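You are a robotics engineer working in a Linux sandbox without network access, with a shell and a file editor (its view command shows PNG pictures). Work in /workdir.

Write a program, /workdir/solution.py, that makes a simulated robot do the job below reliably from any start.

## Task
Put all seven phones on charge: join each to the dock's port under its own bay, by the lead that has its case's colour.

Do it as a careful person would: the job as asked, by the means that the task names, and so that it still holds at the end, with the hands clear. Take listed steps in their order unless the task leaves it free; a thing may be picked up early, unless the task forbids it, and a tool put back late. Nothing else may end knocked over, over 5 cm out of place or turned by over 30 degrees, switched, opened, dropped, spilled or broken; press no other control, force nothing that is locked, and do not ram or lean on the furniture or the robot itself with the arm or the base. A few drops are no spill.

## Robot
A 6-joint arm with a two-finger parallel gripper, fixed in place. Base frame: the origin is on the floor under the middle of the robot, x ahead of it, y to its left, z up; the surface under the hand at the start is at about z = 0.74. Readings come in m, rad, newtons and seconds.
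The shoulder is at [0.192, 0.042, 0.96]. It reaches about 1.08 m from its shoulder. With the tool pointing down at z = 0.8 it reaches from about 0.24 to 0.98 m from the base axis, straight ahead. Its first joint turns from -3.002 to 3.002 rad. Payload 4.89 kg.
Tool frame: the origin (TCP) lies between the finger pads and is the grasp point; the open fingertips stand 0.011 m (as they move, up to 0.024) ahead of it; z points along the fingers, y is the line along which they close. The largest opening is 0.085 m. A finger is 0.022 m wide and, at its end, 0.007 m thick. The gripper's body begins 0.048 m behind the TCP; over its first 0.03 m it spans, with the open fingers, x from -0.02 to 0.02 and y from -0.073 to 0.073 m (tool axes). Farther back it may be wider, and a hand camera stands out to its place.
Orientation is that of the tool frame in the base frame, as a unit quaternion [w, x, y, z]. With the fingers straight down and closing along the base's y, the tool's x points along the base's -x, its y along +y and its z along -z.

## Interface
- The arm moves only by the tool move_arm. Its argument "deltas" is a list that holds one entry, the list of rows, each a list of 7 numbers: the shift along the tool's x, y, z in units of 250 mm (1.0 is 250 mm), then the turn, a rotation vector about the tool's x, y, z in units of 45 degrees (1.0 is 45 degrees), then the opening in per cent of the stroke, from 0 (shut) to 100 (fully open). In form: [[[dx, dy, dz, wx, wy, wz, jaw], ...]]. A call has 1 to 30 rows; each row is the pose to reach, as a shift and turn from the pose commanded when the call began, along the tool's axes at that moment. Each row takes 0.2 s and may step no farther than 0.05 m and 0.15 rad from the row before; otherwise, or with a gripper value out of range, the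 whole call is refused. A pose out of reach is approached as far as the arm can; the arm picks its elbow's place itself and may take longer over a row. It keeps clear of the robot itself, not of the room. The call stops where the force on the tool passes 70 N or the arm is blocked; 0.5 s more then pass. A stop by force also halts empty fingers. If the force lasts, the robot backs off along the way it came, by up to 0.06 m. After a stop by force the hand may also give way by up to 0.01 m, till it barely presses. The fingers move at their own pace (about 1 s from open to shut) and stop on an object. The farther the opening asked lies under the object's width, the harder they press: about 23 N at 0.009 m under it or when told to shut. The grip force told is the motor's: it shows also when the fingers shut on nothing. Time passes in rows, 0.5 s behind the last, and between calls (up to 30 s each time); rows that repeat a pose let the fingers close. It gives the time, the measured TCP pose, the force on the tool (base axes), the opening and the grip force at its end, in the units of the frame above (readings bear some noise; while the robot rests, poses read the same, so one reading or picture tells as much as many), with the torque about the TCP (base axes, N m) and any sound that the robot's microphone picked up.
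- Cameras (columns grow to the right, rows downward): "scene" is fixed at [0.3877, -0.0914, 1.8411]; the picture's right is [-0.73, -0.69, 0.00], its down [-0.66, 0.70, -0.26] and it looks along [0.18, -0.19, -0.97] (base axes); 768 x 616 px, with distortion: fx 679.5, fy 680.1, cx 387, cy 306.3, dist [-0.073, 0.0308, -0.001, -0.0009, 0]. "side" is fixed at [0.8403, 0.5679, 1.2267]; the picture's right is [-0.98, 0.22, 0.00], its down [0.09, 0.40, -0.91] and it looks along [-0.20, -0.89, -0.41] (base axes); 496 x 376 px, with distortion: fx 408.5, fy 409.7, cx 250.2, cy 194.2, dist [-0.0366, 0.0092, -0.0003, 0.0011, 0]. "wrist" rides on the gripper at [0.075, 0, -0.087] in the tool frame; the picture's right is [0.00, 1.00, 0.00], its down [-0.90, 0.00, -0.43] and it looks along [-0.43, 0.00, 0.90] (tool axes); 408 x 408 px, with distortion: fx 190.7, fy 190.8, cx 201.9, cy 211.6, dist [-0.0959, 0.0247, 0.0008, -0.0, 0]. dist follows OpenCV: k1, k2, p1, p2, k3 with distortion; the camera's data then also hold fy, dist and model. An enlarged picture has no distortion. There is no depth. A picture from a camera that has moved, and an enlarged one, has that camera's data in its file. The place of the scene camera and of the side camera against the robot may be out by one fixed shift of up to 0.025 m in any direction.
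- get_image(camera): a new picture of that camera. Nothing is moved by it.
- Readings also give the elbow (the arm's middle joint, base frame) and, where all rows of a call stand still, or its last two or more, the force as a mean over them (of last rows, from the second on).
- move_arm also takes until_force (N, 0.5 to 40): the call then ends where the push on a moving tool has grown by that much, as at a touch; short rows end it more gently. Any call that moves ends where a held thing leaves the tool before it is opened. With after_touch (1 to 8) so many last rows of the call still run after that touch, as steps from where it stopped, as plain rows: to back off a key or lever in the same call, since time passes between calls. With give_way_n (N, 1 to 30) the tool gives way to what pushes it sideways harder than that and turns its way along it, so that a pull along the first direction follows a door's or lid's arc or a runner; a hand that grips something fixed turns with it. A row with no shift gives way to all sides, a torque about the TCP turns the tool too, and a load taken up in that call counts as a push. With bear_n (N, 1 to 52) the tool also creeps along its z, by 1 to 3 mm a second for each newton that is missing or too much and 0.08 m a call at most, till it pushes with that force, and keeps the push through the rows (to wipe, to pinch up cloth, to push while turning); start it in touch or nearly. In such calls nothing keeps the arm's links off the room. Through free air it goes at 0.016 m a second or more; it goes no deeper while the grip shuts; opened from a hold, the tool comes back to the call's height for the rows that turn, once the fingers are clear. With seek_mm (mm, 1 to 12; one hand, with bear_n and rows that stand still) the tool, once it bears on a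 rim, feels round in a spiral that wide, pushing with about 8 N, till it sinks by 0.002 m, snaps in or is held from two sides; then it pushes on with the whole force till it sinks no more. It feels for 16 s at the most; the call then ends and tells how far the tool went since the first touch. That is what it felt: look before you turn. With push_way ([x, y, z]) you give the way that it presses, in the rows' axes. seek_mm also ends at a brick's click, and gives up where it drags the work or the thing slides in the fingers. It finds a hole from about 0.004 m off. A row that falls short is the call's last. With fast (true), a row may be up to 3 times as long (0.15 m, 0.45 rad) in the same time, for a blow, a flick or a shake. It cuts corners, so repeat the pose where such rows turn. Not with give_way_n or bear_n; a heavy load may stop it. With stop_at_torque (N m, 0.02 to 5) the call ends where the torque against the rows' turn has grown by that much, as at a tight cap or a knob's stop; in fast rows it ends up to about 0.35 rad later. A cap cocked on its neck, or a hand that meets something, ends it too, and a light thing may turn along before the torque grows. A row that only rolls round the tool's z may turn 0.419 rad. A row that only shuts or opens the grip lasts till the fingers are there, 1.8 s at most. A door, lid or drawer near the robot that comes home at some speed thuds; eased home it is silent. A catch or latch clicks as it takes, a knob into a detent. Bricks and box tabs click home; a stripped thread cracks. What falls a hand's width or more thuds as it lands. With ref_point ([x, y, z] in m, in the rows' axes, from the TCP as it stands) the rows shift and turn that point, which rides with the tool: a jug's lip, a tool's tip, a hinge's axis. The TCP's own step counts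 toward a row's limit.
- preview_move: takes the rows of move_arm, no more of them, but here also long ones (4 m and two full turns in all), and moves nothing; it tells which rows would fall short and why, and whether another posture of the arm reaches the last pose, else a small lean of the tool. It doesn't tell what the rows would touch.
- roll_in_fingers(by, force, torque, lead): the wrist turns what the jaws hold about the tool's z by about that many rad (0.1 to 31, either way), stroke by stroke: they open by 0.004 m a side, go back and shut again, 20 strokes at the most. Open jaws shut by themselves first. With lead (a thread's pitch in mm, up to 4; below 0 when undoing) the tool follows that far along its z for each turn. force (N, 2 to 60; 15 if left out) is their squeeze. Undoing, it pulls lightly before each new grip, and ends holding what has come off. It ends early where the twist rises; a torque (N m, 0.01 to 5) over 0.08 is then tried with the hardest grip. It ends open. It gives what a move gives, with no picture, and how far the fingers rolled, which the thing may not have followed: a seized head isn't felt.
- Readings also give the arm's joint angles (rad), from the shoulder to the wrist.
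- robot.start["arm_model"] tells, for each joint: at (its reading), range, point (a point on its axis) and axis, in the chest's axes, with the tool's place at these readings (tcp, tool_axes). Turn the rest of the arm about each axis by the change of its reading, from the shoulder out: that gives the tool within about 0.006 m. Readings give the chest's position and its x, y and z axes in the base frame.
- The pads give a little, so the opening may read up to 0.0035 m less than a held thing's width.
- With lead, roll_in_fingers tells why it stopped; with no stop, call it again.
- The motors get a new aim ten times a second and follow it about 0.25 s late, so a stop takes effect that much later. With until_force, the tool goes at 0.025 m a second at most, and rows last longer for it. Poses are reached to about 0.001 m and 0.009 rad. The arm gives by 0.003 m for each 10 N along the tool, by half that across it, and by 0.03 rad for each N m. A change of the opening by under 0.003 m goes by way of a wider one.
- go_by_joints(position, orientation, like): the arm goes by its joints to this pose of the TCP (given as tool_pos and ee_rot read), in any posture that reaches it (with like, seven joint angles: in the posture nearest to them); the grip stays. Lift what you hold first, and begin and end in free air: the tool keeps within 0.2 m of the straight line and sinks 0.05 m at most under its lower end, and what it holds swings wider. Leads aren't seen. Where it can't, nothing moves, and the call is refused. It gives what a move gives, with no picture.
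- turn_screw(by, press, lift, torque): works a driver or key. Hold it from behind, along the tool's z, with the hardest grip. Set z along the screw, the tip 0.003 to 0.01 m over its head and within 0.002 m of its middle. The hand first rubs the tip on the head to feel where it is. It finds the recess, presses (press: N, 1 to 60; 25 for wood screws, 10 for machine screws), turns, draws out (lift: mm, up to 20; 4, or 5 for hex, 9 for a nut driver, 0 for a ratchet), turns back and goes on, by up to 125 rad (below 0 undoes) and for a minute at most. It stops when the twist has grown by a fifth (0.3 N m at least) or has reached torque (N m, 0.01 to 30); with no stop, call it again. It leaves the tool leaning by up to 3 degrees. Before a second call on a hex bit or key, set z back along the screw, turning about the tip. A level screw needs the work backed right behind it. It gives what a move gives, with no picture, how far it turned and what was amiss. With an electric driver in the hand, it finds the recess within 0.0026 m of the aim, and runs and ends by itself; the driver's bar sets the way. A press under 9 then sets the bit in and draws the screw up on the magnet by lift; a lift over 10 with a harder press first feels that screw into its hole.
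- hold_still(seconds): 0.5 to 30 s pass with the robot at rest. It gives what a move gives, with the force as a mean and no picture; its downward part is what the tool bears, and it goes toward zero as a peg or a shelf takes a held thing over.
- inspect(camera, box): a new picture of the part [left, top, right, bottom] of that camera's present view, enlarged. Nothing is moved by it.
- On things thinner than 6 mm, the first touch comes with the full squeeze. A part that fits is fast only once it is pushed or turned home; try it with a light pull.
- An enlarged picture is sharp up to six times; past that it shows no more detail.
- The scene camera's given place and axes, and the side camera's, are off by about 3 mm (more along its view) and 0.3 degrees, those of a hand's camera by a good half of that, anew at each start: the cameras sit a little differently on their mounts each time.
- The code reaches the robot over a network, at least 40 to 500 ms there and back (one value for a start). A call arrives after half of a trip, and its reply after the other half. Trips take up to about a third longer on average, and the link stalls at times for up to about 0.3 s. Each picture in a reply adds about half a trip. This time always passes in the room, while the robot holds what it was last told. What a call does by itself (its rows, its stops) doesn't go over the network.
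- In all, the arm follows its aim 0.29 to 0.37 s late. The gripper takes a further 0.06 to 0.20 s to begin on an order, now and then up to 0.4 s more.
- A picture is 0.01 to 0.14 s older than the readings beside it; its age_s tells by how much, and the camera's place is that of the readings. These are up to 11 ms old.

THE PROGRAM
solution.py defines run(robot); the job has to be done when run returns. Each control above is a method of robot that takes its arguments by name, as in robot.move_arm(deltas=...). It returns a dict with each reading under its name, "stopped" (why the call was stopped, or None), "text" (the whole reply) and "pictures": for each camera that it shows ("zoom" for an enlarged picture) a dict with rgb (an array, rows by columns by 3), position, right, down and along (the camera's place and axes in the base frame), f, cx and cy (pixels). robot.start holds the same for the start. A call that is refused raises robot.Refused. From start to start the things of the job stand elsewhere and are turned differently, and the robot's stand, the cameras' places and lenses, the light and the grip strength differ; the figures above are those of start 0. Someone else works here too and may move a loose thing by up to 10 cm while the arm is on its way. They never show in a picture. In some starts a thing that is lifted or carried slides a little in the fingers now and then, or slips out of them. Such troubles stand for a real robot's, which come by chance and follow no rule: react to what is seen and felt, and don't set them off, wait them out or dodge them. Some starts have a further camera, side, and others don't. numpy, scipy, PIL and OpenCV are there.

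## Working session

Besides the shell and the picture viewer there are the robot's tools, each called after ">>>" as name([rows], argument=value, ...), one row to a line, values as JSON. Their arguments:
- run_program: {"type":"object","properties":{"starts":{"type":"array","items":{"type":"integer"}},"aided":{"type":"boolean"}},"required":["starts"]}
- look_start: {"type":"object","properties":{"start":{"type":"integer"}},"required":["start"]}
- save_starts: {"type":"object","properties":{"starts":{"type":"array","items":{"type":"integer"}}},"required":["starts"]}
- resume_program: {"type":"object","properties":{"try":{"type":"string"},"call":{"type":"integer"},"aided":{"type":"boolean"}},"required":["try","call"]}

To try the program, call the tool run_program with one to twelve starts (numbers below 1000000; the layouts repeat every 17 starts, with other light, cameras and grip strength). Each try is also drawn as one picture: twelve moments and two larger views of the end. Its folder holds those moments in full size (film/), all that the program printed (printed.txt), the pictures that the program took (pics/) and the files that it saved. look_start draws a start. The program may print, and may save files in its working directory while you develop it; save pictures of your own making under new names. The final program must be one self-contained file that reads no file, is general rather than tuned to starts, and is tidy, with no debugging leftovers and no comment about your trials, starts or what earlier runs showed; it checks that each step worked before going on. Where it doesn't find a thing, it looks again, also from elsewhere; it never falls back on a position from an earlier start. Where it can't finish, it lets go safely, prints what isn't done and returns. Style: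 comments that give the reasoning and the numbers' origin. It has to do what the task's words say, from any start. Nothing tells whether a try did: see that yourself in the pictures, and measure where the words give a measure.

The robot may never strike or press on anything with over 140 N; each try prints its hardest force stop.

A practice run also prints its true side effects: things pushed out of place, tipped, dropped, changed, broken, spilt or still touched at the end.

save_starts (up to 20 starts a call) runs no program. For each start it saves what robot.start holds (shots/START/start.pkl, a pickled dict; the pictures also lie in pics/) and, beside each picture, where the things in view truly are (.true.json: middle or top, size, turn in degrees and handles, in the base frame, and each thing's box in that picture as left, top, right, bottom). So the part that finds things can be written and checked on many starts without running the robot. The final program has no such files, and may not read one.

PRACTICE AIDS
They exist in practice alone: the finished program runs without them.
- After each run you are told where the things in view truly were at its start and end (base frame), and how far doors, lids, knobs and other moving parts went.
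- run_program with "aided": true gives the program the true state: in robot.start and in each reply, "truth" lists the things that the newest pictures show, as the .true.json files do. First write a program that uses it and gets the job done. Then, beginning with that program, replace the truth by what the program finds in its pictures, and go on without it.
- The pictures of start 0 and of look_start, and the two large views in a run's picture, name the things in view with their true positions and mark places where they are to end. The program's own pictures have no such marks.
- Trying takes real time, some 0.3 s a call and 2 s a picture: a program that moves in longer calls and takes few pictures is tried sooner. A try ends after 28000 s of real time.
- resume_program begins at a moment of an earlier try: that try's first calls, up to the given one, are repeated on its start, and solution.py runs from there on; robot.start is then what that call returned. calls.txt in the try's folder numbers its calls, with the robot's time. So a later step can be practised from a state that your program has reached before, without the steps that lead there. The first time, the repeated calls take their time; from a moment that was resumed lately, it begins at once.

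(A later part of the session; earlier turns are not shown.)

```bash
cd /workdir && cat src/c_dock.py src/d_leads.py
```

```text
# ---------------------------------------------------------------- ports and sockets

def find_opening(view, dock, middle, outer, inner, shades, reach):
    """Where a framed opening in the dock's front shows: (correlation, pixel), or None.

    outer and inner are the frame's half sizes; shades are of the wall, the frame and the hole.
    """
    step, margin = 0.00015, 0.0017
    count = np.round((np.array(outer) + margin) / step).astype(int)
    y, z = np.meshgrid(*[np.arange(-n, n + 1) * step for n in count], indexing="ij")

    def box(half):
        return np.clip((half[0] - abs(y)) / step + 0.5, 0, 1) * np.clip((half[1] - abs(z)) / step + 0.5, 0, 1)

    wall, rim, hole = shades
    pattern = blur((wall + (rim - wall) * box(outer) + (hole - rim) * box(inner)).astype(np.float32), 2.5)
    extra = int(reach / step)
    y, z = np.meshgrid(*[np.arange(-n - extra, n + extra + 1) * step for n in count], indexing="ij")
    front, seen = view.sample(dock.out(middle + np.stack([0 * y, y, z], -1)), view.rgb.max(-1))
    match = cv2.matchTemplate(front, pattern, cv2.TM_CCOEFF_NORMED)
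    i, j = np.unravel_index(match.argmax(), match.shape)
    whole = seen[i:i + pattern.shape[0], j:j + pattern.shape[1]].all()
    if not whole or min(i, j) == 0 or max(i, j) == 2 * extra or match[i, j] < 0.6:
        return None

    def peak(a, b, c):
        return 0.5 * (a - c) / min(a - 2 * b + c, -1e-9)

    offset = np.array([0, i - extra + peak(*match[i - 1:i + 2, j]), j - extra + peak(*match[i, j - 1:j + 2])])
    return match[i, j], view.project(dock.out(middle + step * offset))


PORT_LOOK = dict(outer=(0.0075, 0.0035), inner=(0.0068, 0.0028), shades=(0.15, 1.0, 0.0))
SOCKET_LOOK = dict(outer=(0.0056, 0.0027), inner=(0.0048, 0.0019), shades=(1.0, 0.7, 0.0))


def fit_dock(views, dock):
    """Dock, sockets and the camera's mounting error that best explain these close views.

    The views look from different sides, so a camera that sits off its given place (by some 2 mm
    and 0.2 degrees) would see the same port in different places. Returns None if too little shows.
    """
    guess, mount = dock, np.zeros(6)
    sockets = np.array([bay_middle(b) + SOCKET_AT for b in range(BAYS)])
    nominal = sockets.copy()

    def unpack(x):
        return (Frame.level(guess.p + x[:3], guess.yaw + x[3]), x[4:10],
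                nominal + x[10:13] + x[13:].reshape(BAYS, 3))

    # known beforehand: the dock's place roughly and its height by touch; its turn; the mount;
    # the phones together; each phone in its bay
    spread = np.r_[0.02, 0.02, 0.0001, 0.05, [0.002] * 3, [0.004] * 3, [0.002] * 3, [0.001, 0.001, 0.0002] * BAYS]
    x = np.zeros(len(spread))
    for reach in (0.011, 0.003):
        sightings = []
        for view in views:
            view.remount(mount)
            for bay in range(BAYS):
                for is_port, place, look in ((True, bay_middle(bay) + PORT_AT, PORT_LOOK),
                                             (False, sockets[bay], SOCKET_LOOK)):
                    uv = view.project(dock.out(place))
                    if (uv > 0).all() and (uv < view.rgb.shape[0]).all():
                        found = find_opening(view, dock, place, reach=reach, **look)
                        if found:
                            sightings.append((view, bay, is_port, found[1]))
        if len(sightings) < 12:
            return None

        def misses(x):
            dock, mount, sockets = unpack(x)
            for view in views:
                view.remount(mount)
            return np.array([view.project(dock.out(bay_middle(bay) + PORT_AT if is_port else sockets[bay])) - uv
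                             for view, bay, is_port, uv in sightings])

        for loss in ("soft_l1", "cauchy"):
            x = least_squares(lambda x: np.r_[misses(x).ravel() / 0.4, x / spread], x,
                              x_scale=spread, loss=loss, f_scale=2.0).x
        dock, mount, sockets = unpack(x)
    good = np.linalg.norm(misses(x), axis=1) < 1.5
    note('fit', len(good), good.sum(), np.sqrt((misses(x)[good] ** 2).mean()).round(2), mount * 1000, (sockets - nominal).mean(0) * 1000)  #DBG
    # Both end bays must show: otherwise the fit could be a whole bay off.
    seen = {bay for (_, bay, is_port, _), ok in zip(sightings, good) if ok and not is_port}
    if good.sum() < 12 or not {0, BAYS - 1} <= seen:
        return None
    return dock, mount, sockets


# ---------------------------------------------------------------- leads on the table

class Kind:
    """A plug's sizes, measured in enlarged pictures; places are from the body's middle."""

    def __init__(self, name, length, width, height, metal, metal_width, metal_height):
        self.name, self.length, self.width, self.height = name, length, width, height
        self.metal, self.metal_width, self.metal_height = metal, metal_width, metal_height
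        self.tip = length / 2 + metal


WIDE = Kind("wide", 0.0245, 0.016, 0.008, 0.008, 0.012, 0.0045)
SMALL = Kind("small", 0.022, 0.012, 0.007, 0.006, 0.0083, 0.0025)
CABLE_RADIUS = 0.0018
LEAD_LENGTH = 0.38      # cable and both bodies
TRACE_STEP = 0.004
TABLE, HIDDEN = -1, -2  # labels in a map; a lead has the number of its bay


def table_colour(colours):
    """The bare table is the commonest colour on it; it gives the light's cast and strength."""
    colours = colours.reshape(-1, 3)
    for share in (60, 80):
        off = np.linalg.norm(colours - np.median(colours, 0), axis=1)
        colours = colours[off <= np.percentile(off, share)]
    return np.maximum(np.median(colours, 0), 1)


def chroma(ratio):
    """Hue and its strength as a complex number, from a colour divided by the table's."""
    return ratio @ np.exp(2j * np.pi / 3 * np.arange(3)).astype(np.complex64)


def case_colours(view, dock):
    """Each phone's case against the table's colour, read along the rim's front and sides."""
    table, seen = view.sample(dock.out(grid(span(-0.2, -0.04, 0.004), span(-0.3, 0.3, 0.004), 0)))
    table = table_colour(table[seen])
    inset = PHONE_HALF - PHONE_RIM / 2
    rim = np.vstack([grid([SOCKET_AT[0] + PHONE_RIM / 2], span(-0.025, 0.025, 0.001), DOCK_HEIGHT)[0],
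                     grid(span(0.015, 0.05, 0.001), [-inset, inset], DOCK_HEIGHT).reshape(-1, 3)])
    return np.array([np.median(view.sample(dock.out(rim[None] + bay_middle(bay)))[0][0], 0) / table
                     for bay in range(BAYS)])


def behind_dock(eye, points):
    """Which points the dock hides from an eye, all in the dock's frame."""
    low, high = np.array([-0.005, -DOCK_HALF - 0.003, -1]), np.array([DOCK_DEPTH, DOCK_HALF + 0.003, DOCK_HEIGHT + 0.002])
    way = eye - points + 1e-9
    a, b = (low - points) / way, (high - points) / way
    return np.maximum(np.minimum(a, b).max(-1), 0) < np.maximum(a, b).min(-1)


class Map:
    """The table from above in the dock's frame: which lead shows where, and how fully."""

    def __init__(self, low, high, step):
        self.low, self.step = np.array(low, float), step
        self.points = grid(span(low[0], high[0], step), span(low[1], high[1], step), 0.005)
        shape = self.points.shape[:2]
        self.label, self.cover = np.full(shape, HIDDEN), np.zeros(shape, np.float32)
        self.shade = np.zeros(shape, np.float32)
        self.slant = np.full(shape, np.inf)

    def forget(self):
        self.slant[:] = np.inf

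    def add(self, view, dock, cases):
        """Take in a picture, wherever it looks down more steeply than those before it."""
        eye = dock.into(view.camera.p)
        rgb, seen = view.sample(dock.out(self.points))
        seen &= ~behind_dock(eye, self.points)
        down = view.camera.into(dock.out(self.points))
        seen &= down[..., 1] < 0.13 * down[..., 2]       # lower down are the fingers
        if seen.sum() < 100:
            return
        ratio = rgb / table_colour(rgb[seen][::7])
        hue, case_hue = chroma(ratio), chroma(cases)
        # Shadows and the table's grain: the median over 6 cm, which no plug fills.
        coarse = max(1, int(0.004 / self.step))
        unknown = ~(seen & (abs(hue) < 0.2))[::coarse, ::coarse]
        nearest = ndimage.distance_transform_edt(unknown, return_distances=False, return_indices=True)
        level = ratio.mean(-1)[::coarse, ::coarse][tuple(nearest)]
        level = cv2.medianBlur(np.clip(level * 100, 0, 255).astype(np.uint8), 15) / np.float32(100)
        level = np.maximum(cv2.resize(level, seen.shape[::-1]), 0.75)
        bright = ratio.mean(-1) / level
        # A coloured lead is known by its hue, which shade and blurred edges leave alone;
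        # a case with no hue to speak of is known by being brighter than the table.
        plain = abs(case_hue) < 0.2 * cases.mean(-1)
        apart = abs(np.angle(hue[..., None] * case_hue.conj()))
        apart[..., plain] = np.pi
        label = apart.argmin(-1)
        cover = abs(hue) / level / abs(case_hue)[label] * (apart.min(-1) < 0.6)
        for bay in np.flatnonzero(plain):
            pale = (bright - 1) / (cases[bay].mean() - 1) * (abs(hue) < 0.28 * ratio.mean(-1))
            label[pale > cover] = bay
            cover = np.maximum(cover, pale)
        label[cover < 0.4] = TABLE
        slant = np.linalg.norm((self.points - eye)[..., :2], axis=-1) / eye[2]
        new = seen & (slant < self.slant)
        self.label[new], self.cover[new], self.slant[new] = label[new], np.minimum(cover, 1)[new], slant[new]
        self.shade[new] = np.log(ratio.mean(-1) + 0.1)[new]

    def at(self, image, points, order=1, outside=0.0):
        index = (np.asarray(points)[..., :2] - self.low) / self.step
        return ndimage.map_coordinates(image, np.moveaxis(index, -1, 0), order=order, cval=outside)

    def evidence(self, bay):
        """1 where this lead shows, -1 on bare table, and about 0 where it may lie hidden."""
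        own = np.where(self.label == bay, np.clip(4 * self.cover - 1.8, -0.2, 1), -0.3)
        return np.where(self.label == TABLE, -1.0, own).astype(np.float32)


class Plug:
    """A plug lying on the table; frame is at its body's middle, x toward the tip."""

    def __init__(self, bay, kind, place, yaw, score):
        self.bay, self.kind, self.score = bay, kind, score
        self.frame = Frame.level([place[0], place[1], kind.height / 2], yaw)


def plug_pattern(kind, step):
    """Points round a plug and weights that sum to 1 where the evidence is as a plug would give."""
    x, y = [a.ravel() for a in np.meshgrid(span(-0.026, 0.018, step), span(-0.013, 0.013, step))]
    outside = np.maximum(abs(x) - kind.length / 2, abs(y) - kind.width / 2 - 0.0002)
    tail = x < -kind.length / 2
    # the metal mirrors whatever is near, so it counts for little either way
    metal = (x > 0) & (abs(y) < kind.metal_width / 2)
    weights = (0.4 * share(outside < 0) + 0.2 * share(tail & (abs(y) < CABLE_RADIUS))
               - 0.3 * share((outside > 0) & (outside < 0.004) & ~metal & ~(tail & (abs(y) < 0.003)))
               - 0.1 * share((outside > 0) & (outside < 0.006) & metal))
    used = weights != 0
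    return np.stack([x, y], -1)[used], weights[used]


def share(mask):
    return mask / mask.sum()


def find_plugs(table, bay, kind, allowed=None):
    """The places where a plug of this kind and colour fits best, the best first."""
    evidence = blur(table.evidence(bay), 0.0005 / table.step)
    solid = blur((table.label == bay).astype(np.float32), 0.004 / table.step) > 0.5
    if allowed is not None:
        solid &= allowed
    stride = max(1, round(0.002 / table.step))
    middles = table.points[::stride, ::stride][solid[::stride, ::stride]][:, :2]
    if not len(middles):
        return []

    def scores(pattern, places, yaw):
        points, weights = pattern
        return table.at(evidence, places[..., None, :] + points @ turn(yaw * UP)[:2, :2].T, outside=-0.3) @ weights

    rough, fine = plug_pattern(kind, 0.002), plug_pattern(kind, 0.0005)
    yaws = np.radians(np.arange(0, 360, 12))
    table_of_scores = np.array([scores(rough, middles, yaw) for yaw in yaws])
    plugs = []
    while len(plugs) < 3 and table_of_scores.max() > 0.3:
        a, k = np.unravel_index(table_of_scores.argmax(), table_of_scores.shape)
        first = np.r_[middles[k], yaws[a]]
        fit = minimize(lambda q: -scores(fine, q[:2], q[2]), first, method="Nelder-Mead", options=dict(
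            initial_simplex=first + np.vstack([np.zeros(3), np.diag([0.001, 0.001, 0.08])]), xatol=1e-3, fatol=2e-4))
        plugs.append(Plug(bay, kind, fit.x[:2], fit.x[2], -fit.fun))
        table_of_scores[:, np.linalg.norm(middles - middles[k], axis=1) < 0.011] = -1
    return sorted(plugs, key=lambda plug: -plug.score)


def trace_cable(table, evidence, start, yaw, behind=None):
    """Follow a lead from a point, also across places where others hide it: (score, points)."""
    bends = np.radians(span(-24, 24, 6))     # the tightest loops have a radius of 1 cm
    paths = np.array(start, float)[None, None] if behind is None else behind[None]
    first = paths.shape[1]
    yaws, sums = np.array([yaw]), np.zeros(1)
    best = (0.0, paths[0])
    for count in range(first, int(1.08 * LEAD_LENGTH / TRACE_STEP)):
        new_yaws = (yaws[:, None] + bends).ravel()
        parent = np.repeat(np.arange(len(yaws)), len(bends))
        ends = paths[parent, -1] + TRACE_STEP * np.stack([np.cos(new_yaws), np.sin(new_yaws)], -1)
        gain = table.at(evidence, ends, outside=-0.3) - 2.5 * np.tile(bends, len(yaws)) ** 2
        if count > 10:      # never back along the part already followed
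            gain -= 1.1 * (abs(paths[parent, :-10] - ends[:, None]).max(-1).min(1) < 0.0025)
        new_sums = sums[parent] + gain
        order = np.argsort(-new_sums)
        # keep the best of each cluster of like endings, so that real alternatives survive
        cells = np.round(ends[order] / 0.001) @ [1e6, 1e3] + np.round(new_yaws[order] / 0.2)
        kept = order[np.sort(np.unique(cells, return_index=True)[1])[:30]]
        paths = np.concatenate([paths[parent[kept]], ends[kept, None]], 1)
        yaws, sums = new_yaws[kept], new_sums[kept]
        if sums[0] > best[0]:
            best = (sums[0], paths[0])
        if sums[0] < best[0] - 9:
            break
    return best


class Lead:
    """A lead as the map shows it: its path from plug to plug, a point every millimetre."""

    def __init__(self, table, bay, points):
        self.bay = bay
        along = np.arange(len(points)) * TRACE_STEP
        fine = span(0, along[-1], 0.001)
        self.path = ndimage.gaussian_filter1d(np.stack([np.interp(fine, along, c) for c in points.T], -1),
                                              2, axis=0, mode="nearest")
        self.whole = abs(along[-1] - LEAD_LENGTH) < 0.03
        self.labels = table.at(table.label, self.path, order=0, outside=HIDDEN)
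        # the end that shows more colour is the wide plug; the path is to start there
        filled = blur((table.label == bay).astype(np.float32), 0.006 / table.step)
        if table.at(filled, self.path[:20]).max() < table.at(filled, self.path[-20:]).max():
            self.path, self.labels = self.path[::-1], self.labels[::-1]

    def end(self, kind):
        """Roughly where this plug lies."""
        path = self.path if kind is WIDE else self.path[::-1]
        way = path[8] - path[min(45, len(path) - 1)]
        return Plug(self.bay, kind, path[11], np.arctan2(way[1], way[0]), 0.0)

    def bend(self):
        """The middle of the U, with x toward the plugs."""
        middle = len(self.path) // 2
        way = self.path[[max(middle - 70, 0), min(middle + 70, len(self.path) - 1)]].mean(0) - self.path[middle]
        return Frame.level([*self.path[middle], 0], np.arctan2(way[1], way[0]))

    def under(self, other):
        """Over how many millimetres the other lead hides this one."""
        near = cdist(self.path, other.path).min(1) < 0.004
        return int((near & (self.labels == other.bay)).sum())

    def yaw_at(self, i):
        way = self.path[min(i + 8, len(self.path) - 1)] - self.path[max(i - 8, 0)]
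        return np.arctan2(way[1], way[0])


def find_lead(table, bay):
    """The longest cable of this colour, followed both ways from places where it shows well."""
    own = (table.label == bay).astype(np.float32)
    evidence = blur(table.evidence(bay), 0.0008 / table.step)
    # a cable fills about a third of the wider blur; plugs and glare fill more, specks less
    wide = blur(own, 0.004 / table.step)
    seeds = table.points[(evidence > 0.6) & (wide > 0.25) & (wide < 0.5) & (table.points[..., 0] > -0.28)][:, :2]
    yaws = np.radians(np.arange(0, 180, 6))
    lines = span(-0.012, 0.012, 0.002)[:, None, None] * np.stack([np.cos(yaws), np.sin(yaws)], -1)
    seeds = seeds[::max(1, len(seeds) // 300)]
    straight = table.at(evidence, seeds[:, None, None] + lines).mean(1)
    best = (8.0, None)
    for _ in range(4):
        if not len(seeds) or straight.max() < 0.5:
            break
        k, a = np.unravel_index(straight.argmax(), straight.shape)
        score, half = trace_cable(table, evidence, seeds[k], yaws[a])
        more, path = trace_cable(table, evidence, None, yaws[a] + np.pi, half[::-1])
        score += more + 15 * sum(table.at(wide, end).max() > 0.6 for end in (path[:6], path[-6:]))
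        if score > best[0]:
            best = (score, path)
        straight[np.linalg.norm(seeds[:, None] - path, axis=-1).min(1) < 0.012] = -1
    return None if best[1] is None else Lead(table, bay, best[1])
```

```bash
cd /workdir && cat src/e_job.py src/y_debug.py dev/util.py dev/sh.py dev/lg.py; ls dev runs
```

```text
# ---------------------------------------------------------------- the job

TRAVEL = 0.135          # TCP above the table: fingertips 4 cm over the phones and seated leads
FAST, CARRY = 0.22, 0.10
GRIP_TILT = np.radians(5)
MAP_LOW, MAP_HIGH = (-0.36, -0.76), (0.10, 0.48)
TILES = (0.29, 0.0, -0.29, -0.58)
U_LENGTH, U_WIDTH = 0.182, 0.044    # a lead at rest: from its bend to the bodies' fronts; plug to plug
SLOT_X = -0.06          # where the bodies' fronts of a laid-out lead lie


class Job:
    def __init__(self, robot):
        self.arm = Arm(robot)
        self.dock = self.sockets = self.cases = None
        self.map = Map(MAP_LOW, MAP_HIGH, 0.001)
        self.seated, self.views, self.leads = set(), [], {}

    # ---- getting about

    def travel(self, pose, opening=None, then=()):
        """Go to a pose by way of the travelling height."""
        arm, floor = self.arm, self.dock.p[2] + TRAVEL
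        legs = []
        if arm.aim.p[2] < floor - 0.002:
            legs.append((Frame([*arm.aim.p[:2], floor], arm.aim.R), FAST))
        if pose.p[2] < floor:
            legs.append((Frame([*pose.p[:2], floor], pose.R), FAST))
        return arm.move(*legs, (pose, FAST), *then, opening=opening)

    def go_look(self, place, yaw, tilt, points, opening=None):
        pose = self.arm.viewpoint(place, yaw, tilt)
        if pose is None:
            return None
        self.travel(pose, opening)
        return self.arm.look(points)

    # ---- the dock

    def locate_dock(self):
        arm = self.arm
        score, self.dock = find_dock(View(arm.robot.start["pictures"]["scene"]), [TABLE_GUESS])
        for around in (False, True):
            view = self.go_look(self.dock.out([-0.10, 0, 0.38]), self.dock.yaw, 0, None)
            score, self.dock = find_dock(view, [TABLE_GUESS], self.dock if around else None, CLEAR_ROWS + 10)
            note('dock', score, self.dock.p * 1000, np.degrees(self.dock.yaw))  #DBG
        self.cases = case_colours(view, self.dock)

    def touch_table(self):
        arm, table = self.arm, self.map
        room = ndimage.distance_transform_edt(table.label == TABLE) * table.step
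        x, y = table.points[..., 0], table.points[..., 1]
        room[(x < -0.2) | (x > -0.06) | (abs(y) > DOCK_HALF)] = 0
        best = (np.minimum(room, 0.035) - 0.01 * abs(y)).argmax()
        spot = self.dock.out(table.points.reshape(-1, 3)[best] * [1, 1, 0])
        R = hand_axes(self.dock.yaw, GRIP_TILT)
        self.travel(Frame(spot + (tip_height(GRIP_TILT) + 0.02) * UP, R), opening=WIDE.width)
        arm.move((arm.shifted(-0.04 * UP), 0.008), until_force=3)
        self.dock.p[2] = arm.pose.p[2] - tip_height(GRIP_TILT)
        note('table', self.dock.p[2] * 1000, room.ravel()[best], arm.force, arm.gap)  #DBG

    def measure_dock(self):
        views = []
        for y, yaw, tilt in [(-0.235, 0.5, 0.55), (-0.15, -0.5, 0.35), (-0.015, 0.0, 0.8),
                             (0.12, 0.55, 0.35), (0.205, -0.5, 0.55)]:
            yaw += self.dock.yaw
            sight = hand_axes(yaw, tilt + 0.42)[:, 2]
            views.append(self.go_look(self.dock.out([0, y, 0.04]) - 0.22 * sight, yaw, tilt,
                                      self.dock.out([[0, y + a, b] for a in (-0.085, 0.085) for b in (0.01, 0.07)]),
                                      FULL_OPENING))
        self.dock, self.arm.mount, self.sockets = fit_dock([v for v in views if v], self.dock)
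        note('dock', self.dock.p * 1000, np.degrees(self.dock.yaw))  #DBG

    def opening_of(self, bay, kind):
        return bay_middle(bay) + PORT_AT if kind is WIDE else self.sockets[bay]

    # ---- the leads

    def survey(self, near=None):
        """Renew the map, or the parts of it near these values of y."""
        tiles = [y for y in TILES if near is None or min(abs(y - v) for v in near) < 0.145 + 0.06]
        here = self.dock.into(self.arm.aim.p)[1]
        for y in sorted(tiles, reverse=abs(here - max(tiles)) < abs(here - min(tiles))):
            view = self.go_look(self.dock.out([-0.14, y, 0.38]), self.dock.yaw, -0.12,
                                self.dock.out(grid([-0.34, 0.03], [y - 0.17, y + 0.17], 0)))
            if view:
                self.views = [(v, t) for v, t in self.views if t != y] + [(view, y)]
        self.map.forget()
        for view, y in self.views:
            view.remount(self.arm.mount)
            self.map.add(view, self.dock, self.cases)
        self.leads = {bay: find_lead(self.map, bay) for bay in range(BAYS) if (bay, SMALL) not in self.seated}
        self.leads = {bay: lead for bay, lead in self.leads.items() if lead}
        keep(self.map, [l.end(k) for l in self.leads.values() for k in (WIDE, SMALL)], [l.path for l in self.leads.values()])  #DBG

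    def slot_clear(self, y, bay):
        """Whether no other loose lead lies where one with its wide plug at y would."""
        return not self.in_slot(y, bay)

    def in_slot(self, y, bay):
        return [lead for lead in self.leads.values() if lead.bay != bay and
                ((abs(lead.path[:, 1] - y - U_WIDTH / 2) < U_WIDTH / 2 + 0.026) & (lead.path[:, 0] > -0.27)).any()]

    def grip_point(self, lead):
        """Where the fingers can take this cable alone, as near its middle as may be: (cost, index)."""
        middle, best = len(lead.path) // 2, (1e3, len(lead.path) // 2)
        others = [other.path for other in self.leads.values() if other is not lead]
        for i in range(max(middle - 90, 0), min(middle + 91, len(lead.path)), 3):
            own = lead.path[abs(np.arange(len(lead.path)) - i) > 30]
            points = Frame.level([*lead.path[i], 0], lead.yaw_at(i)).into(np.pad(np.vstack(others + [own]), ((0, 0), (0, 1))))
            room = np.maximum(abs(points[:, 0]) - PAD_HALF, abs(points[:, 1]) - 0.013).min()
            best = min(best, (abs(i - middle) + 60 * max(0, 1 - room / 0.005) + 200 * (room < 0.002), i))
        return best

    def relay(self, lead, y):
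        """Lift a lead by its bend and lay it down, pointing at the dock, with its wide plug at y."""
        arm, dock = self.arm, self.dock
        i = self.grip_point(lead)[1]
        bend = lead.bend()
        yaw = lead.yaw_at(i)
        yaw += np.pi * (abs(wrap(yaw + 0.25)) + abs(wrap(yaw - bend.yaw + 0.25)) > np.pi)
        place = np.array([*lead.path[i], 0.0])
        view = self.go_look(dock.out(place + 0.2 * UP), dock.yaw + yaw, 0,
                            dock.out(place + grid([-0.05, 0.05], [-0.05, 0.05], 0)))
        near = Map(place[:2] - 0.05, place[:2] + 0.05, 0.0004)
        near.add(view, dock, self.cases)
        piece = lead.path[max(i - 11, 0):i + 12]
        across = heading(yaw + np.pi / 2)
        shifts = span(-0.008, 0.008, 0.0004)
        fits = near.at(blur(near.evidence(lead.bay), 2.5), piece + shifts[:, None, None] * across[:2]).mean(1)
        offsets = (piece - place[:2]) @ across[:2]
        place += (shifts[fits.argmax()] + (offsets.min() + offsets.max()) / 2) * across
        note('  cable', i - len(lead.path) // 2, fits.max().round(2), shifts[fits.argmax()] * 1000)  #DBG
        if fits.max() < 0.2:
            return False
        grip = Frame(place + tip_height(0) * UP, hand_axes(yaw, 0))
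        self.travel(dock * Frame(grip.p + 0.03 * UP, grip.R), opening=0.013, then=[(dock * Frame(grip.p + 0.01 * UP, grip.R), 0.03)])
        arm.move((dock * Frame(grip.p - 0.002 * UP, grip.R), 0.01), until_force=3)
        arm.move(opening=0, rest=3)
        note('  pinch', arm.gap, arm.reply['grasp_force'], (dock.into(arm.pose.p) - grip.p) * 1000, arm.force)  #DBG
        if not 0.001 < arm.gap < 0.0045:
            arm.move(opening=0.013, rest=2)
            return False
        goal = Frame.level([SLOT_X - U_LENGTH, y + U_WIDTH / 2, 0], 0)
        held = bend.inverse() * grip

        LEAN = np.radians([0, 25, 45][int(arm.robot.start['tool_pos'][2] * 1e4) % 3]); note('  lean', LEAN)  #DBG

        def swung(frame, angle, extra=0.0, lean=0.0):
            """The hand on the quarter circle round the plugs' tips that keeps the lead just taut."""
            reach = U_LENGTH + 0.005
            shift = [(reach + extra) * (1 - np.cos(angle)), 0, reach * np.sin(angle) + 0.003]
            return dock * frame * Frame(held.p + shift + turn([0, -lean, 0]) @ (FINGER_TIP * UP) - FINGER_TIP * UP,
                                        turn([0, -lean, 0]) @ held.R)

        def side(at):  #DBG
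            if 'side' in arm.robot.start['pictures'] and STATE.setdefault('side', 0) < 6:  #DBG
                STATE['side'] += 1; STATE['calls'] += 1; u, v = View(arm.robot.start['pictures']['side']).project(at)  #DBG
                u, v = np.clip(u, 90, 406), np.clip(v, 68, 308); arm.robot.inspect(camera='side', box=[int(u - 90), int(v - 68), int(u + 90), int(v + 68)])  #DBG
        angles = np.radians(span(0, 90, 7.5))
        clear = 0.025 * UP
        top = swung(bend, np.radians(75))
        stopped = arm.move((swung(bend, 0.05), 0.04), *[(swung(bend, a), CARRY) for a in angles[1:-2]],
                           (Frame(top.p + clear, top.R), CARRY))
        if not stopped:
            arm.look()
            top = swung(goal, np.pi / 2, 0.01)
            stopped = arm.move((Frame(top.p + clear, top.R), CARRY), rest=3)
        if not stopped:
            stopped = arm.move(*[(swung(goal, a, 0.01, LEAN * (1 - a / (np.pi / 2))), 0.07) for a in angles[::-1]])
            side(arm.pose.p)  #DBG
        arm.move(opening=0.013, rest=2)
        return not stopped

    def close_up(self, plug):
        place = self.dock.out(plug.frame.p)
        view = self.go_look(place + 0.2 * UP, self.dock.yaw + plug.frame.yaw, GRIP_TILT,
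                            self.dock.out(plug.frame.out(grid([-0.06, 0.06], [-0.06, 0.06], 0))))
        if view is None:
            return None, None
        near = Map(plug.frame.p[:2] - 0.06, plug.frame.p[:2] + 0.06, 0.0004)
        near.add(view, self.dock, self.cases)
        allowed = np.linalg.norm((near.points - plug.frame.p)[..., :2], axis=-1) < 0.016
        found = [p for kind in (WIDE, SMALL) for p in find_plugs(near, plug.bay, kind, allowed)[:1]]
        note('  close', [(p.kind.name, round(p.score, 2), (plug.frame.into(p.frame.p) * 1000).round(1), round(np.degrees(wrap(p.frame.yaw - plug.frame.yaw)), 1)) for p in found])  #DBG
        return max(found, key=lambda p: p.score, default=None), near

    def look_in_hand(self):
        return self.arm.look(self.arm.pose.out(grid([-0.036, 0.022], [-0.02, 0.02], 0.02)))

    def grasp(self, plug):
        arm, kind = self.arm, plug.kind
        lying = self.dock * plug.frame
        for tilt in GRIP_TILT + np.radians([0, 5, 10, 15]):
            R = hand_axes(lying.yaw, tilt)
            tips = lying.out([kind.length / 2 - 0.0055 - PAD_HALF, 0, -kind.height / 2])
            pose = Frame(tips - FINGER_TIP * np.sin(tilt) * heading(lying.yaw) + tip_height(tilt) * UP, R)
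            if arm.reaches(pose):
                break
        self.travel(Frame(pose.p + 0.03 * UP, R), opening=kind.width + 0.009,
                    then=[(Frame(pose.p + 0.012 * UP, R), 0.03)])
        stopped = arm.move((Frame(pose.p - 0.002 * UP, R), 0.008), until_force=3)
        note('  down', stopped, lying.R.T @ (arm.pose.p - pose.p) * 1000, np.degrees(tilt))  #DBG
        arm.move(opening=0, rest=4)
        held = arm.pose.inverse() * lying
        note('  grip', arm.gap, arm.reply['grasp_force'], held.p * 1000, lying.R.T @ (arm.pose.p - pose.p) * 1000, arm.force)  #DBG
        if abs(arm.gap - kind.width) > 0.0015:
            return None
        self.look_in_hand()
        return Frame(held.p * [1, 0, 1], hand_axes(0, tilt).T)

    def insert(self, bay, kind, held):
        arm, dock = self.arm, self.dock
        mouth = self.opening_of(bay, kind)

        def at(depth, up=0.0):
            return dock * Frame.level(mouth + [depth - kind.tip, 0, up], 0) * held.inverse()

        def depth():
            return (dock.into((arm.pose * held).out([kind.tip, 0, 0])) - mouth)

        ahead = at(-0.02)
        way = ahead.p - arm.aim.p
        if arm.move((arm.shifted(0.01 * UP), 0.03), (Frame(ahead.p - 0.6 * way * [1, 1, 0] + 0.004 * UP, ahead.R), 0.06),
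                    (ahead, 0.05), (at(-0.008), 0.01)):
            return False
        self.look_in_hand()
        note('  before', depth() * 1000, dock.R.T @ arm.force, arm.gap)  #DBG
        arm.move((at(kind.metal + 0.005), 0.005), until_force=14)
        note('  pushed', depth() * 1000, dock.R.T @ arm.force, arm.heard)  #DBG
        if "snap" not in arm.heard:
            self.look_in_hand()
            arm.move(rest=3, bear_n=16, seek_mm=4, push_way=(arm.aim.R.T @ dock.R[:, 0]).tolist())
            note('  sought', depth() * 1000, dock.R.T @ arm.force, arm.heard, [x for x in arm.reply['text'].split('\n') if 'seek' in x or 'felt' in x])  #DBG
        done = "snap" in arm.heard
        self.look_in_hand()
        return done

    def release(self, kind):
        arm = self.arm
        arm.move(opening=kind.width + 0.009, rest=3)
        arm.move((arm.shifted(0.02 * UP - 0.003 * self.dock.R[:, 0]), 0.04))

    def plug_in(self, plug):
        key = plug.bay, plug.kind
        note('PLUG', plug.bay, plug.kind.name, plug.frame.p * 1000, round(np.degrees(plug.frame.yaw)))  #DBG
        plug, near = self.close_up(plug)
        if plug is None or (plug.bay, plug.kind) != key:
            return False
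        held = self.grasp(plug)
        if held is not None and self.insert(plug.bay, plug.kind, held):
            self.seated.add(key)
        self.release(plug.kind)
        return key in self.seated

    def on_top(self, lead):
        return [other for other in self.leads.values() if other is not lead and lead.under(other) > max(1, other.under(lead))]

    def step(self, bay):
        lead, port = self.leads.get(bay), self.opening_of(bay, WIDE)[1]
        if lead is None:
            return self.survey()
        if (bay, WIDE) in self.seated:
            far = max((lead.end(k) for k in (WIDE, SMALL)), key=lambda p: np.linalg.norm(p.frame.p[:2] - [-0.012, port]))
            far.kind = SMALL
            self.plug_in(far)
            return self.survey([port])
        blockers = self.in_slot(port, bay)
        wide, small = lead.end(WIDE).frame, lead.end(SMALL).frame
        ready = (lead.whole and not self.on_top(lead) and abs(wide.p[1] - port) < 0.022 and -0.11 < wide.p[0] < -0.035
                 and abs(wide.yaw) < 0.5 and 0.028 < small.p[1] - wide.p[1] < 0.06)
        if ready and not blockers:
            if self.plug_in(lead.end(WIDE)):
                return self.survey([port])
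            return self.survey([port])
        needed = blockers or [lead]
        for one in needed:
            needed += [other for other in self.on_top(one) if other not in needed]
        one = min(needed, key=lambda one: 300 * len(self.on_top(one)) + self.grip_point(one)[0] + 50 * self.tries.get(one.bay, 0))
        self.tries[one.bay] = self.tries.get(one.bay, 0) + 1
        y = next(y for y in [self.opening_of(one.bay, WIDE)[1], *span(-0.70, -0.40, 0.01)[::-1]] if self.slot_clear(y, one.bay))
        note('RELAY', one.bay, 'for', bay, 'from', one.bend().p[:2] * 1000, round(np.degrees(one.bend().yaw)), 'to', round(y * 1000), 'under', [o.bay for o in self.on_top(one)], len(one.path))  #DBG
        self.relay(one, y)
        self.survey([y, one.path[:, 1].min(), one.path[:, 1].max()])
        if one.bay in self.leads:  #DBG
            l = self.leads[one.bay]  #DBG
            note('  laid', *[(np.r_[(l.end(k).frame.p[:2] - [SLOT_X - .011, y + d]) * 1000, np.degrees(l.end(k).frame.yaw)]).round() for k, d in ((WIDE, 0), (SMALL, U_WIDTH))])  #DBG

    def run(self):
        import time; t0 = time.time()  #DBG
        self.locate_dock()
        self.survey()
        self.touch_table()
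        self.measure_dock()
        self.survey()
        self.tries = {}
        for attempt in range(12):
            todo = [bay for bay in range(BAYS) if (bay, SMALL) not in self.seated]
            if not todo:
                break
            self.step(todo[0])
        self.survey()
        self.go_look(self.dock.out([-0.10, 0, 0.38]), self.dock.yaw, 0, None)
        print("seated", len(self.seated), "in", attempt, round(time.time() - t0))


def tip_height(tilt):
    """Height of the TCP when the fingertips touch the table."""
    return FINGER_TIP * np.cos(tilt) + PAD_HALF * np.sin(tilt)


def run(robot):
    Job(robot).run()
PAL=np.array([[0,170,0],[255,140,0],[150,60,220],[255,255,255],[230,0,0],[40,90,255],[240,220,0],[30,30,30],[110,110,110]],np.uint8)  #DBG
def keep(m,plugs=(),lines=(),k=1,name='map'):  #DBG
    im=cv2.resize(PAL[m.label],None,fx=k,fy=k,interpolation=cv2.INTER_NEAREST)  #DBG
    def px(P): return np.round((((np.asarray(P)[...,:2]-m.low)/m.step+.5)*k-.5)[...,::-1]*16).astype(np.int32)  #DBG
    for p in plugs:  #DBG
        L,W=p.kind.length/2,p.kind.width/2  #DBG
        cv2.polylines(im,[px(p.frame.out([[-L,-W,0],[L,-W,0],[p.kind.tip,0,0],[L,W,0],[-L,W,0]]))],True,(0,255,255) if p.kind is WIDE else (255,0,255),1,cv2.LINE_AA,4)  #DBG
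    for l in lines: cv2.polylines(im,[px(l)],False,(0,0,0),1,cv2.LINE_AA,4)  #DBG
    cv2.imwrite('%s_%03d.png'%(name,STATE['calls']),im[::-1,::-1,::-1])  #DBG
import numpy as np, cv2, pickle, json
def load_start(i): return pickle.load(open(f'/workdir/shots/{i}/start.pkl','rb'))
def axes(p): return np.array([p['right'],p['down'],p['along']],float)
def project(p,P):
    P=np.asarray(P,float); q=(P-np.array(p['position']))@axes(p).T
    x=q[...,0]/q[...,2]; y=q[...,1]/q[...,2]
    d=p.get('dist')
    if d is not None:
        k1,k2,p1,p2,k3=d; r2=x*x+y*y; s=1+k1*r2+k2*r2*r2+k3*r2**3
        x,y=x*s+2*p1*x*y+p2*(r2+2*x*x), y*s+p1*(r2+2*y*y)+2*p2*x*y
    return np.stack([p['f']*x+p['cx'],p.get('fy',p['f'])*y+p['cy']],-1)
def ray(p,uv):
    uv=np.asarray(uv,float).reshape(-1,1,2)
    K=np.array([[p['f'],0,p['cx']],[0,p.get('fy',p['f']),p['cy']],[0,0,1]])
    d=p.get('dist'); d=np.zeros(5) if d is None else np.array(d,float)
    n=cv2.undistortPoints(uv,K,d).reshape(-1,2)
    return np.c_[n,np.ones(len(n))]@axes(p)
def onz(p,uv,z):
    r=ray(p,uv); c=np.array(p['position']); return c+r*((z-c[2])/r[:,2])[:,None]
def tri(obs):
    A=np.zeros((3,3));b=np.zeros(3)
    for p,uv in obs:
        r=ray(p,uv)[0]; r/=np.linalg.norm(r); M=np.eye(3)-np.outer(r,r); A+=M; b+=M@np.array(p['position'])
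    return np.linalg.solve(A,b)
import glob,os
def pic(run,name):
    fs=glob.glob(f'/workdir/runs/{run}*/**/{name}.pkl',recursive=True)
    o=pickle.load(open(fs[0],'rb')); p=list(o['pictures'].values())[0]; p['o']=o; return p
def sheet(ims,fn,cols=3,size=None,labels=None):
    ims=[cv2.resize(i,size,interpolation=cv2.INTER_CUBIC) if size else i.copy() for i in ims]
    H=max(i.shape[0] for i in ims); W=max(i.shape[1] for i in ims)
    rows=-(-len(ims)//cols); S=np.zeros((rows*H,cols*W,3),np.uint8)
    for k,i in enumerate(ims):
        i=np.ascontiguousarray(i if i.ndim==3 else np.dstack([i]*3))
        if labels: cv2.putText(i,str(labels[k]),(4,16),0,0.55,(255,255,0),1)
        S[k//cols*H:k//cols*H+i.shape[0],k%cols*W:k%cols*W+i.shape[1]]=i
    cv2.imwrite('/workdir/v/'+fn+'.png',S[:,:,::-1])
def pics(run,kinds=('wrist','zoom')):
    out=[]
    for f in sorted(glob.glob(f'/workdir/runs/{run}/pics/*.png'),key=lambda f:int(os.path.basename(f).split('_')[0])):
        if os.path.basename(f)[:-4].split('_')[1] in kinds:
            p=json.load(open(f[:-4]+'.json')); p['rgb']=cv2.imread(f)[:,:,::-1].copy(); p['name']=os.path.basename(f)[:-4]; out.append(p)
    return out
def bycall(run):
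    cs=[int(l.split()[0]) for l in open(f'/workdir/runs/{run}/calls.txt') if l.split()[-1] in ('inspect','get_image')]
    fs=sorted([f for f in glob.glob(f'/workdir/runs/{run}/pics/*.png') if not os.path.basename(f).startswith('000')],key=lambda f:int(os.path.basename(f).split('_')[0]))
    return dict(zip(cs,fs))
def getpic(f):
    p=json.load(open(f[:-4]+'.json')); p['rgb']=cv2.imread(f)[:,:,::-1].copy(); return p
#!/usr/bin/env python3
# usage: sh.py cols size run:call,call+n run:call ...
import sys; sys.path[:0]=['/workdir/dev']
from util import *
cols,size=int(sys.argv[1]),int(sys.argv[2]); ims=[];lb=[]
for a in sys.argv[3:]:
    r,cs=a.split(':'); B=bycall(r); ns=np.array(list(B))
    for c in cs.split(','):
        n=1
        if '+' in c: c,n=c.split('+'); n=int(n)
        k=int(np.argmax(ns>=int(c))) if (ns>=int(c)).any() else len(ns)-1
        for j in range(k,min(k+n,len(ns))):
            ims.append(cv2.imread(B[ns[j]])[:,:,::-1]); lb.append(f'{r.split("start")[1]}:{ns[j]}')
sheet(ims,'s',cols,(size,size),lb)
#!/usr/bin/env python3
import sys,re
for r in sys.argv[1:]:
    print('==',r)
    out=''
    for l in open(f'/workdir/runs/{r}/log.txt'):
        l=l.rstrip().replace('np.float64','').replace('array','')
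        l=re.sub(r'; the commanded pose[^|\[]*','',l).replace('the force on the tool changed by as much as was asked','UF').replace('stopped in row ','r')
        l=re.sub(r'\s+',' ',l)
        if '> None | snap' in l or (' > r' in l and 'UF' in l) or 'before' in l: continue
        if 'close' in l: l=' '.join(re.findall(r"'(\w)\w+', \(([\d.]+)\)",l).__repr__().replace("'",'').split())
        if 'PLUG' in l: out+='\n'
        else: l=re.sub(r'^\[\d+\] ','',l)
        if l.startswith('grip'): l=' '.join(l.split()[:2])
        out+=l+' | '
    print(out)
dev:
docks.pkl
exlib.py
lg.py
sh.py
t_dock.py
t_fit.py
t_lead.py
t_leads.py
util.py
vis.py
z_collect.py

runs:
002_start16
003_start0
004_start0
005_start0
006_start0
007_start0
009_start11
009_start6
009_start8
009_start9
010_start0
010_start1
010_start2
010_start4
011_start0
011_start1
011_start10
011_start12
011_start4
011_start6
012_start0
012_start1
012_start11
013_start1
```

```bash
cd /workdir && ls runs/012_start0 runs/012_start0/film | head -60; cat runs/012_start0/log.txt | head -70; nproc; free -g
```

```text
runs/012_start0:
calls.txt
film
film.png
log.txt
map_012.png
map_032.png
map_050.png
map_066.png
map_081.png
map_094.png
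map_107.png
map_120.png
map_132.png
map_144.png
map_156.png
map_168.png
map_180.png
map_192.png
map_200.png
pics
printed.txt
solution.py

runs/012_start0/film:
00_0s.png
01_31s.png
02_56s.png
03_80s.png
04_110s.png
05_146s.png
06_189s.png
07_245s.png
08_312s.png
09_370s.png
10_462s.png
11_562s.png
[2] dock 0.7176865935325623 [ 663.75 -311.65  740.  ] -45.0
[4] dock 0.7221689224243164 [ 665.16 -311.65  740.  ] -45.00000000000001
[14]     > stopped in row 16: the force on the tool changed by as much as was asked; the commanded pose now lies on the row's line, as far along as the tool got |  | [-1.1 -0.1  0.8]
[14] table 740.2326140755738 0.035 [-1.1 -0.1  0.8] 0.0159
[24] fit 20 20 0.27 [ 0.19 -0.01  1.5   0.27 -0.28  0.41] [ 0.04  0.02 -0.13]
[24] dock [ 666.71 -313.33  740.2 ] -45.05041980572032
[32] RELAY 1 for 0 from [-302.22  315.46] -16 to -420 under [] 385
[34]   cable 0 0.83 -1.9999999999999973
[36]     > stopped in row 7: the force on the tool changed by as much as was asked; the commanded pose now lies on the row's line, as far along as the tool got |  | [0.5 0.  0.1]
[37]   pinch 0.0029 23.7 [-0.22  0.13  0.  ] [-0.25 -0.04 -0.06]
[37]   lean 0.0
[50]   laid [-10.  -6.   3.] [-12.  13.  -6.]
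[50] RELAY 2 for 0 from [-217.64  232.03] 6 to -510 under [] 385
[52]   cable 0 0.75 -1.5999999999999972
[54]     > stopped in row 6: the force on the tool changed by as much as was asked; the commanded pose now lies on the row's line, as far along as the tool got |  | [-0.1 -0.7  1. ]
[55]   pinch 0.0032 23.1 [0.57 0.3  0.2 ] [ 0.23  0.16 -0.02]
[55]   lean 0.0
[66]   laid [-8. -9.  1.] [-8. 12. -3.]
[66] RELAY 0 for 0 from [-205.37  188.39] -33 to 234 under [] 381
[68]   cable 0 0.83 -1.199999999999997
[70]     > stopped in row 7: the force on the tool changed by as much as was asked; the commanded pose now lies on the row's line, as far along as the tool got |  | [ 0.2 -0.4 -0.3]
[71]   pinch 0.0032 22.8 [ 0.62  0.48 -0.1 ] [ 0.09 -0.01  0.19]
[71]   lean 0.0
[81]   laid [-14. -10.   6.] [-16.  14.  -1.]
[81] RELAY 0 for 0 from [-244.    255.04] 0 to 234 under [] 377
[83]   cable 0 0.82 -1.5999999999999972
[85]     > stopped in row 6: the force on the tool changed by as much as was asked; the commanded pose now lies on the row's line, as far along as the tool got |  | [ 0.  -0.3 -0.2]
[86]   pinch 0.0034 23.1 [0.08 0.66 0.  ] [-0.01 -0.14  0.14]
[86]   lean 0.0
[94]   laid [-15.  -7.   6.] [-16.  20.   0.]
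[94] RELAY 0 for 0 from [-244.21  255.22] 0 to 234 under [] 377
[96]   cable 0 0.82 -1.5999999999999972
[98]     > stopped in row 7: the force on the tool changed by as much as was asked; the commanded pose now lies on the row's line, as far along as the tool got |  | [0.1 0.2 0.1]
[99]   pinch 0.0034 23.2 [-0.02  1.08  0.1 ] [ 0.1  -0.05 -0.14]
[99]   lean 0.0
[107]   laid [-16.  -7.   9.] [-17.  19.   0.]
[107] RELAY 0 for 0 from [-244.71  254.17] 0 to 234 under [] 377
[109]   cable 0 0.83 -1.5999999999999972
[111]     > stopped in row 7: the force on the tool changed by as much as was asked; the commanded pose now lies on the row's line, as far along as the tool got |  | [-0.3 -0.7  0.1]
[112]   pinch 0.0032 23.4 [ 0.32 -0.4   0.1 ] [-0.05 -0.06  0.11]
[112]   lean 0.0
[120]   laid [-14. -11.   7.] [-13.  17.  -0.]
[120] RELAY 0 for 0 from [-243.94  258.19] -3 to 234 under [] 381
[122]   cable 0 0.81 -1.5999999999999972
[124]     > stopped in row 7: the force on the tool changed by as much as was asked; the commanded pose now lies on the row's line, as far along as the tool got |  | [-0.6 -0.7  0. ]
[125]   pinch 0.0034 22.6 [0.53 0.24 0.1 ] [-0.08  0.28  0.26]
[125]   lean 0.0
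[132]   laid [-13.  -6.  10.] [-13.  12.  -7.]
[132] RELAY 0 for 0 from [-243.71  256.08] -1 to 234 under [] 381
[134]   cable 0 0.82 -1.5999999999999972
[136]     > stopped in row 7: the force on the tool changed by as much as was asked; the commanded pose now lies on the row's line, as far along as the tool got |  | [-0.7  0.1  0.3]
[137]   pinch 0.0031 22.5 [ 0.03 -0.16  0.2 ] [0.26 0.   0.11]
[137]   lean 0.0
[144]   laid [-12. -12.   7.] [-16.  19.   1.]
[144] RELAY 0 for 0 from [-243.85  253.15] 1 to 234 under [] 381
[146]   cable 0 0.82 -1.5999999999999972
[148]     > stopped in row 7: the force on the tool changed by as much as was asked; the commanded pose now lies on the row's line, as far along as the tool got |  | [-0.6  0.   0.5]
[149]   pinch 0.0033 22.6 [0.75 0.56 0.1 ] [ 0.07 -0.07  0.1 ]
[149]   lean 0.0
[156]   laid [-14. -13.   7.] [-14.  19.  -1.]
[156] RELAY 0 for 0 from [-243.89  256.7 ] -2 to 234 under [] 381
[158]   cable 0 0.83 -1.5999999999999972
[160]     > stopped in row 7: the force on the tool changed by as much as was asked; the commanded pose now lies on the row's line, as far along as the tool got |  | [-0.7 -0.1  0.4]
[161]   pinch 0.0032 22.8 [0.09 0.78 0.1 ] [ 0.12 -0.05  0.3 ]
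[161]   lean 0.0
[168]   laid [-14. -10.   6.] [-12.  14.  -4.]
[168] RELAY 0 for 0 from [-243.33  256.49] -2 to 234 under [] 381
[170]   cable 0 0.83 -1.5999999999999972
[172]     > stopped in row 7: the force on the tool changed by as much as was asked; the commanded pose now lies on the row's line, as far along as the tool got |  | [ 0.6 -0.1  0.9]
[173]   pinch 0.0034 22.9 [-0.2  -0.05  0.  ] [0.08 0.05 0.09]
2
               total        used        free      shared  buff/cache   available
Mem:               3           0           3           0           0           3
Swap:              0           0           0
```

View /workdir/start0/pics/000_scene.png

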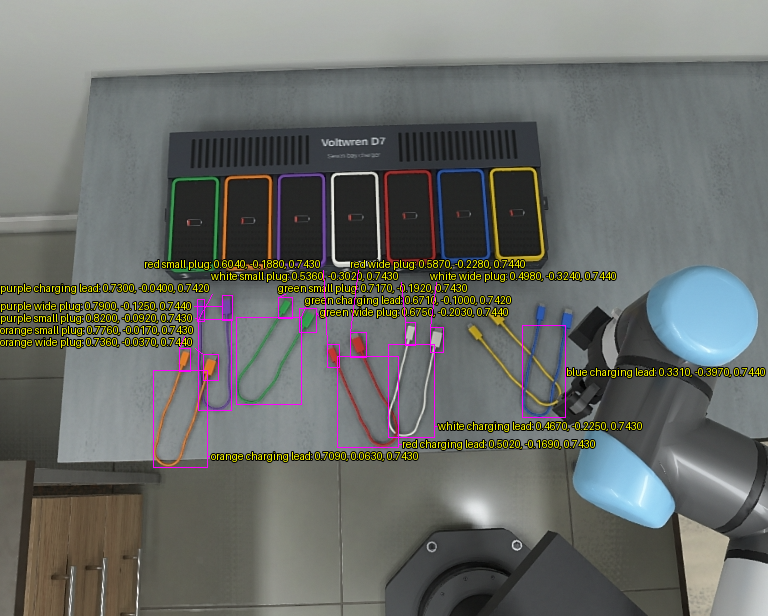

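```bash
cd /workdir && ls runs/010_start0/pics | tail -5; ls runs/010_start0 | head -40; python3 - <<'E'
import cv2,glob,numpy as np
ims=[]
for r in ['010_start0','010_start1','010_start2','010_start4']:
    fs=sorted(glob.glob(f'runs/{r}/map_*.png'))
    im=cv2.imread(fs[-1]); print(r,fs[-1],im.shape); ims.append(im)
W=max(i.shape[1] for i in ims)
cv2.imwrite('v/s.png',np.vstack([np.pad(i,((0,4),(0,W-i.shape[1]),(0,0))) for i in ims]))
E
```

```text
352_zoom.png
354_zoom.json
354_zoom.png
356_wrist.json
356_wrist.png
calls.txt
film
film.png
log.txt
map_028.png
map_046.png
map_064.png
map_082.png
map_100.png
map_118.png
map_136.png
map_154.png
map_172.png
map_180.png
map_198.png
map_216.png
map_234.png
map_254.png
map_262.png
map_275.png
map_283.png
map_296.png
pics
printed.txt
solution.py
010_start0 runs/010_start0/map_296.png (441, 1041, 3)
010_start1 runs/010_start1/map_321.png (441, 1041, 3)
010_start2 runs/010_start2/map_292.png (441, 1041, 3)
010_start4 runs/010_start4/map_287.png (441, 1041, 3)
```

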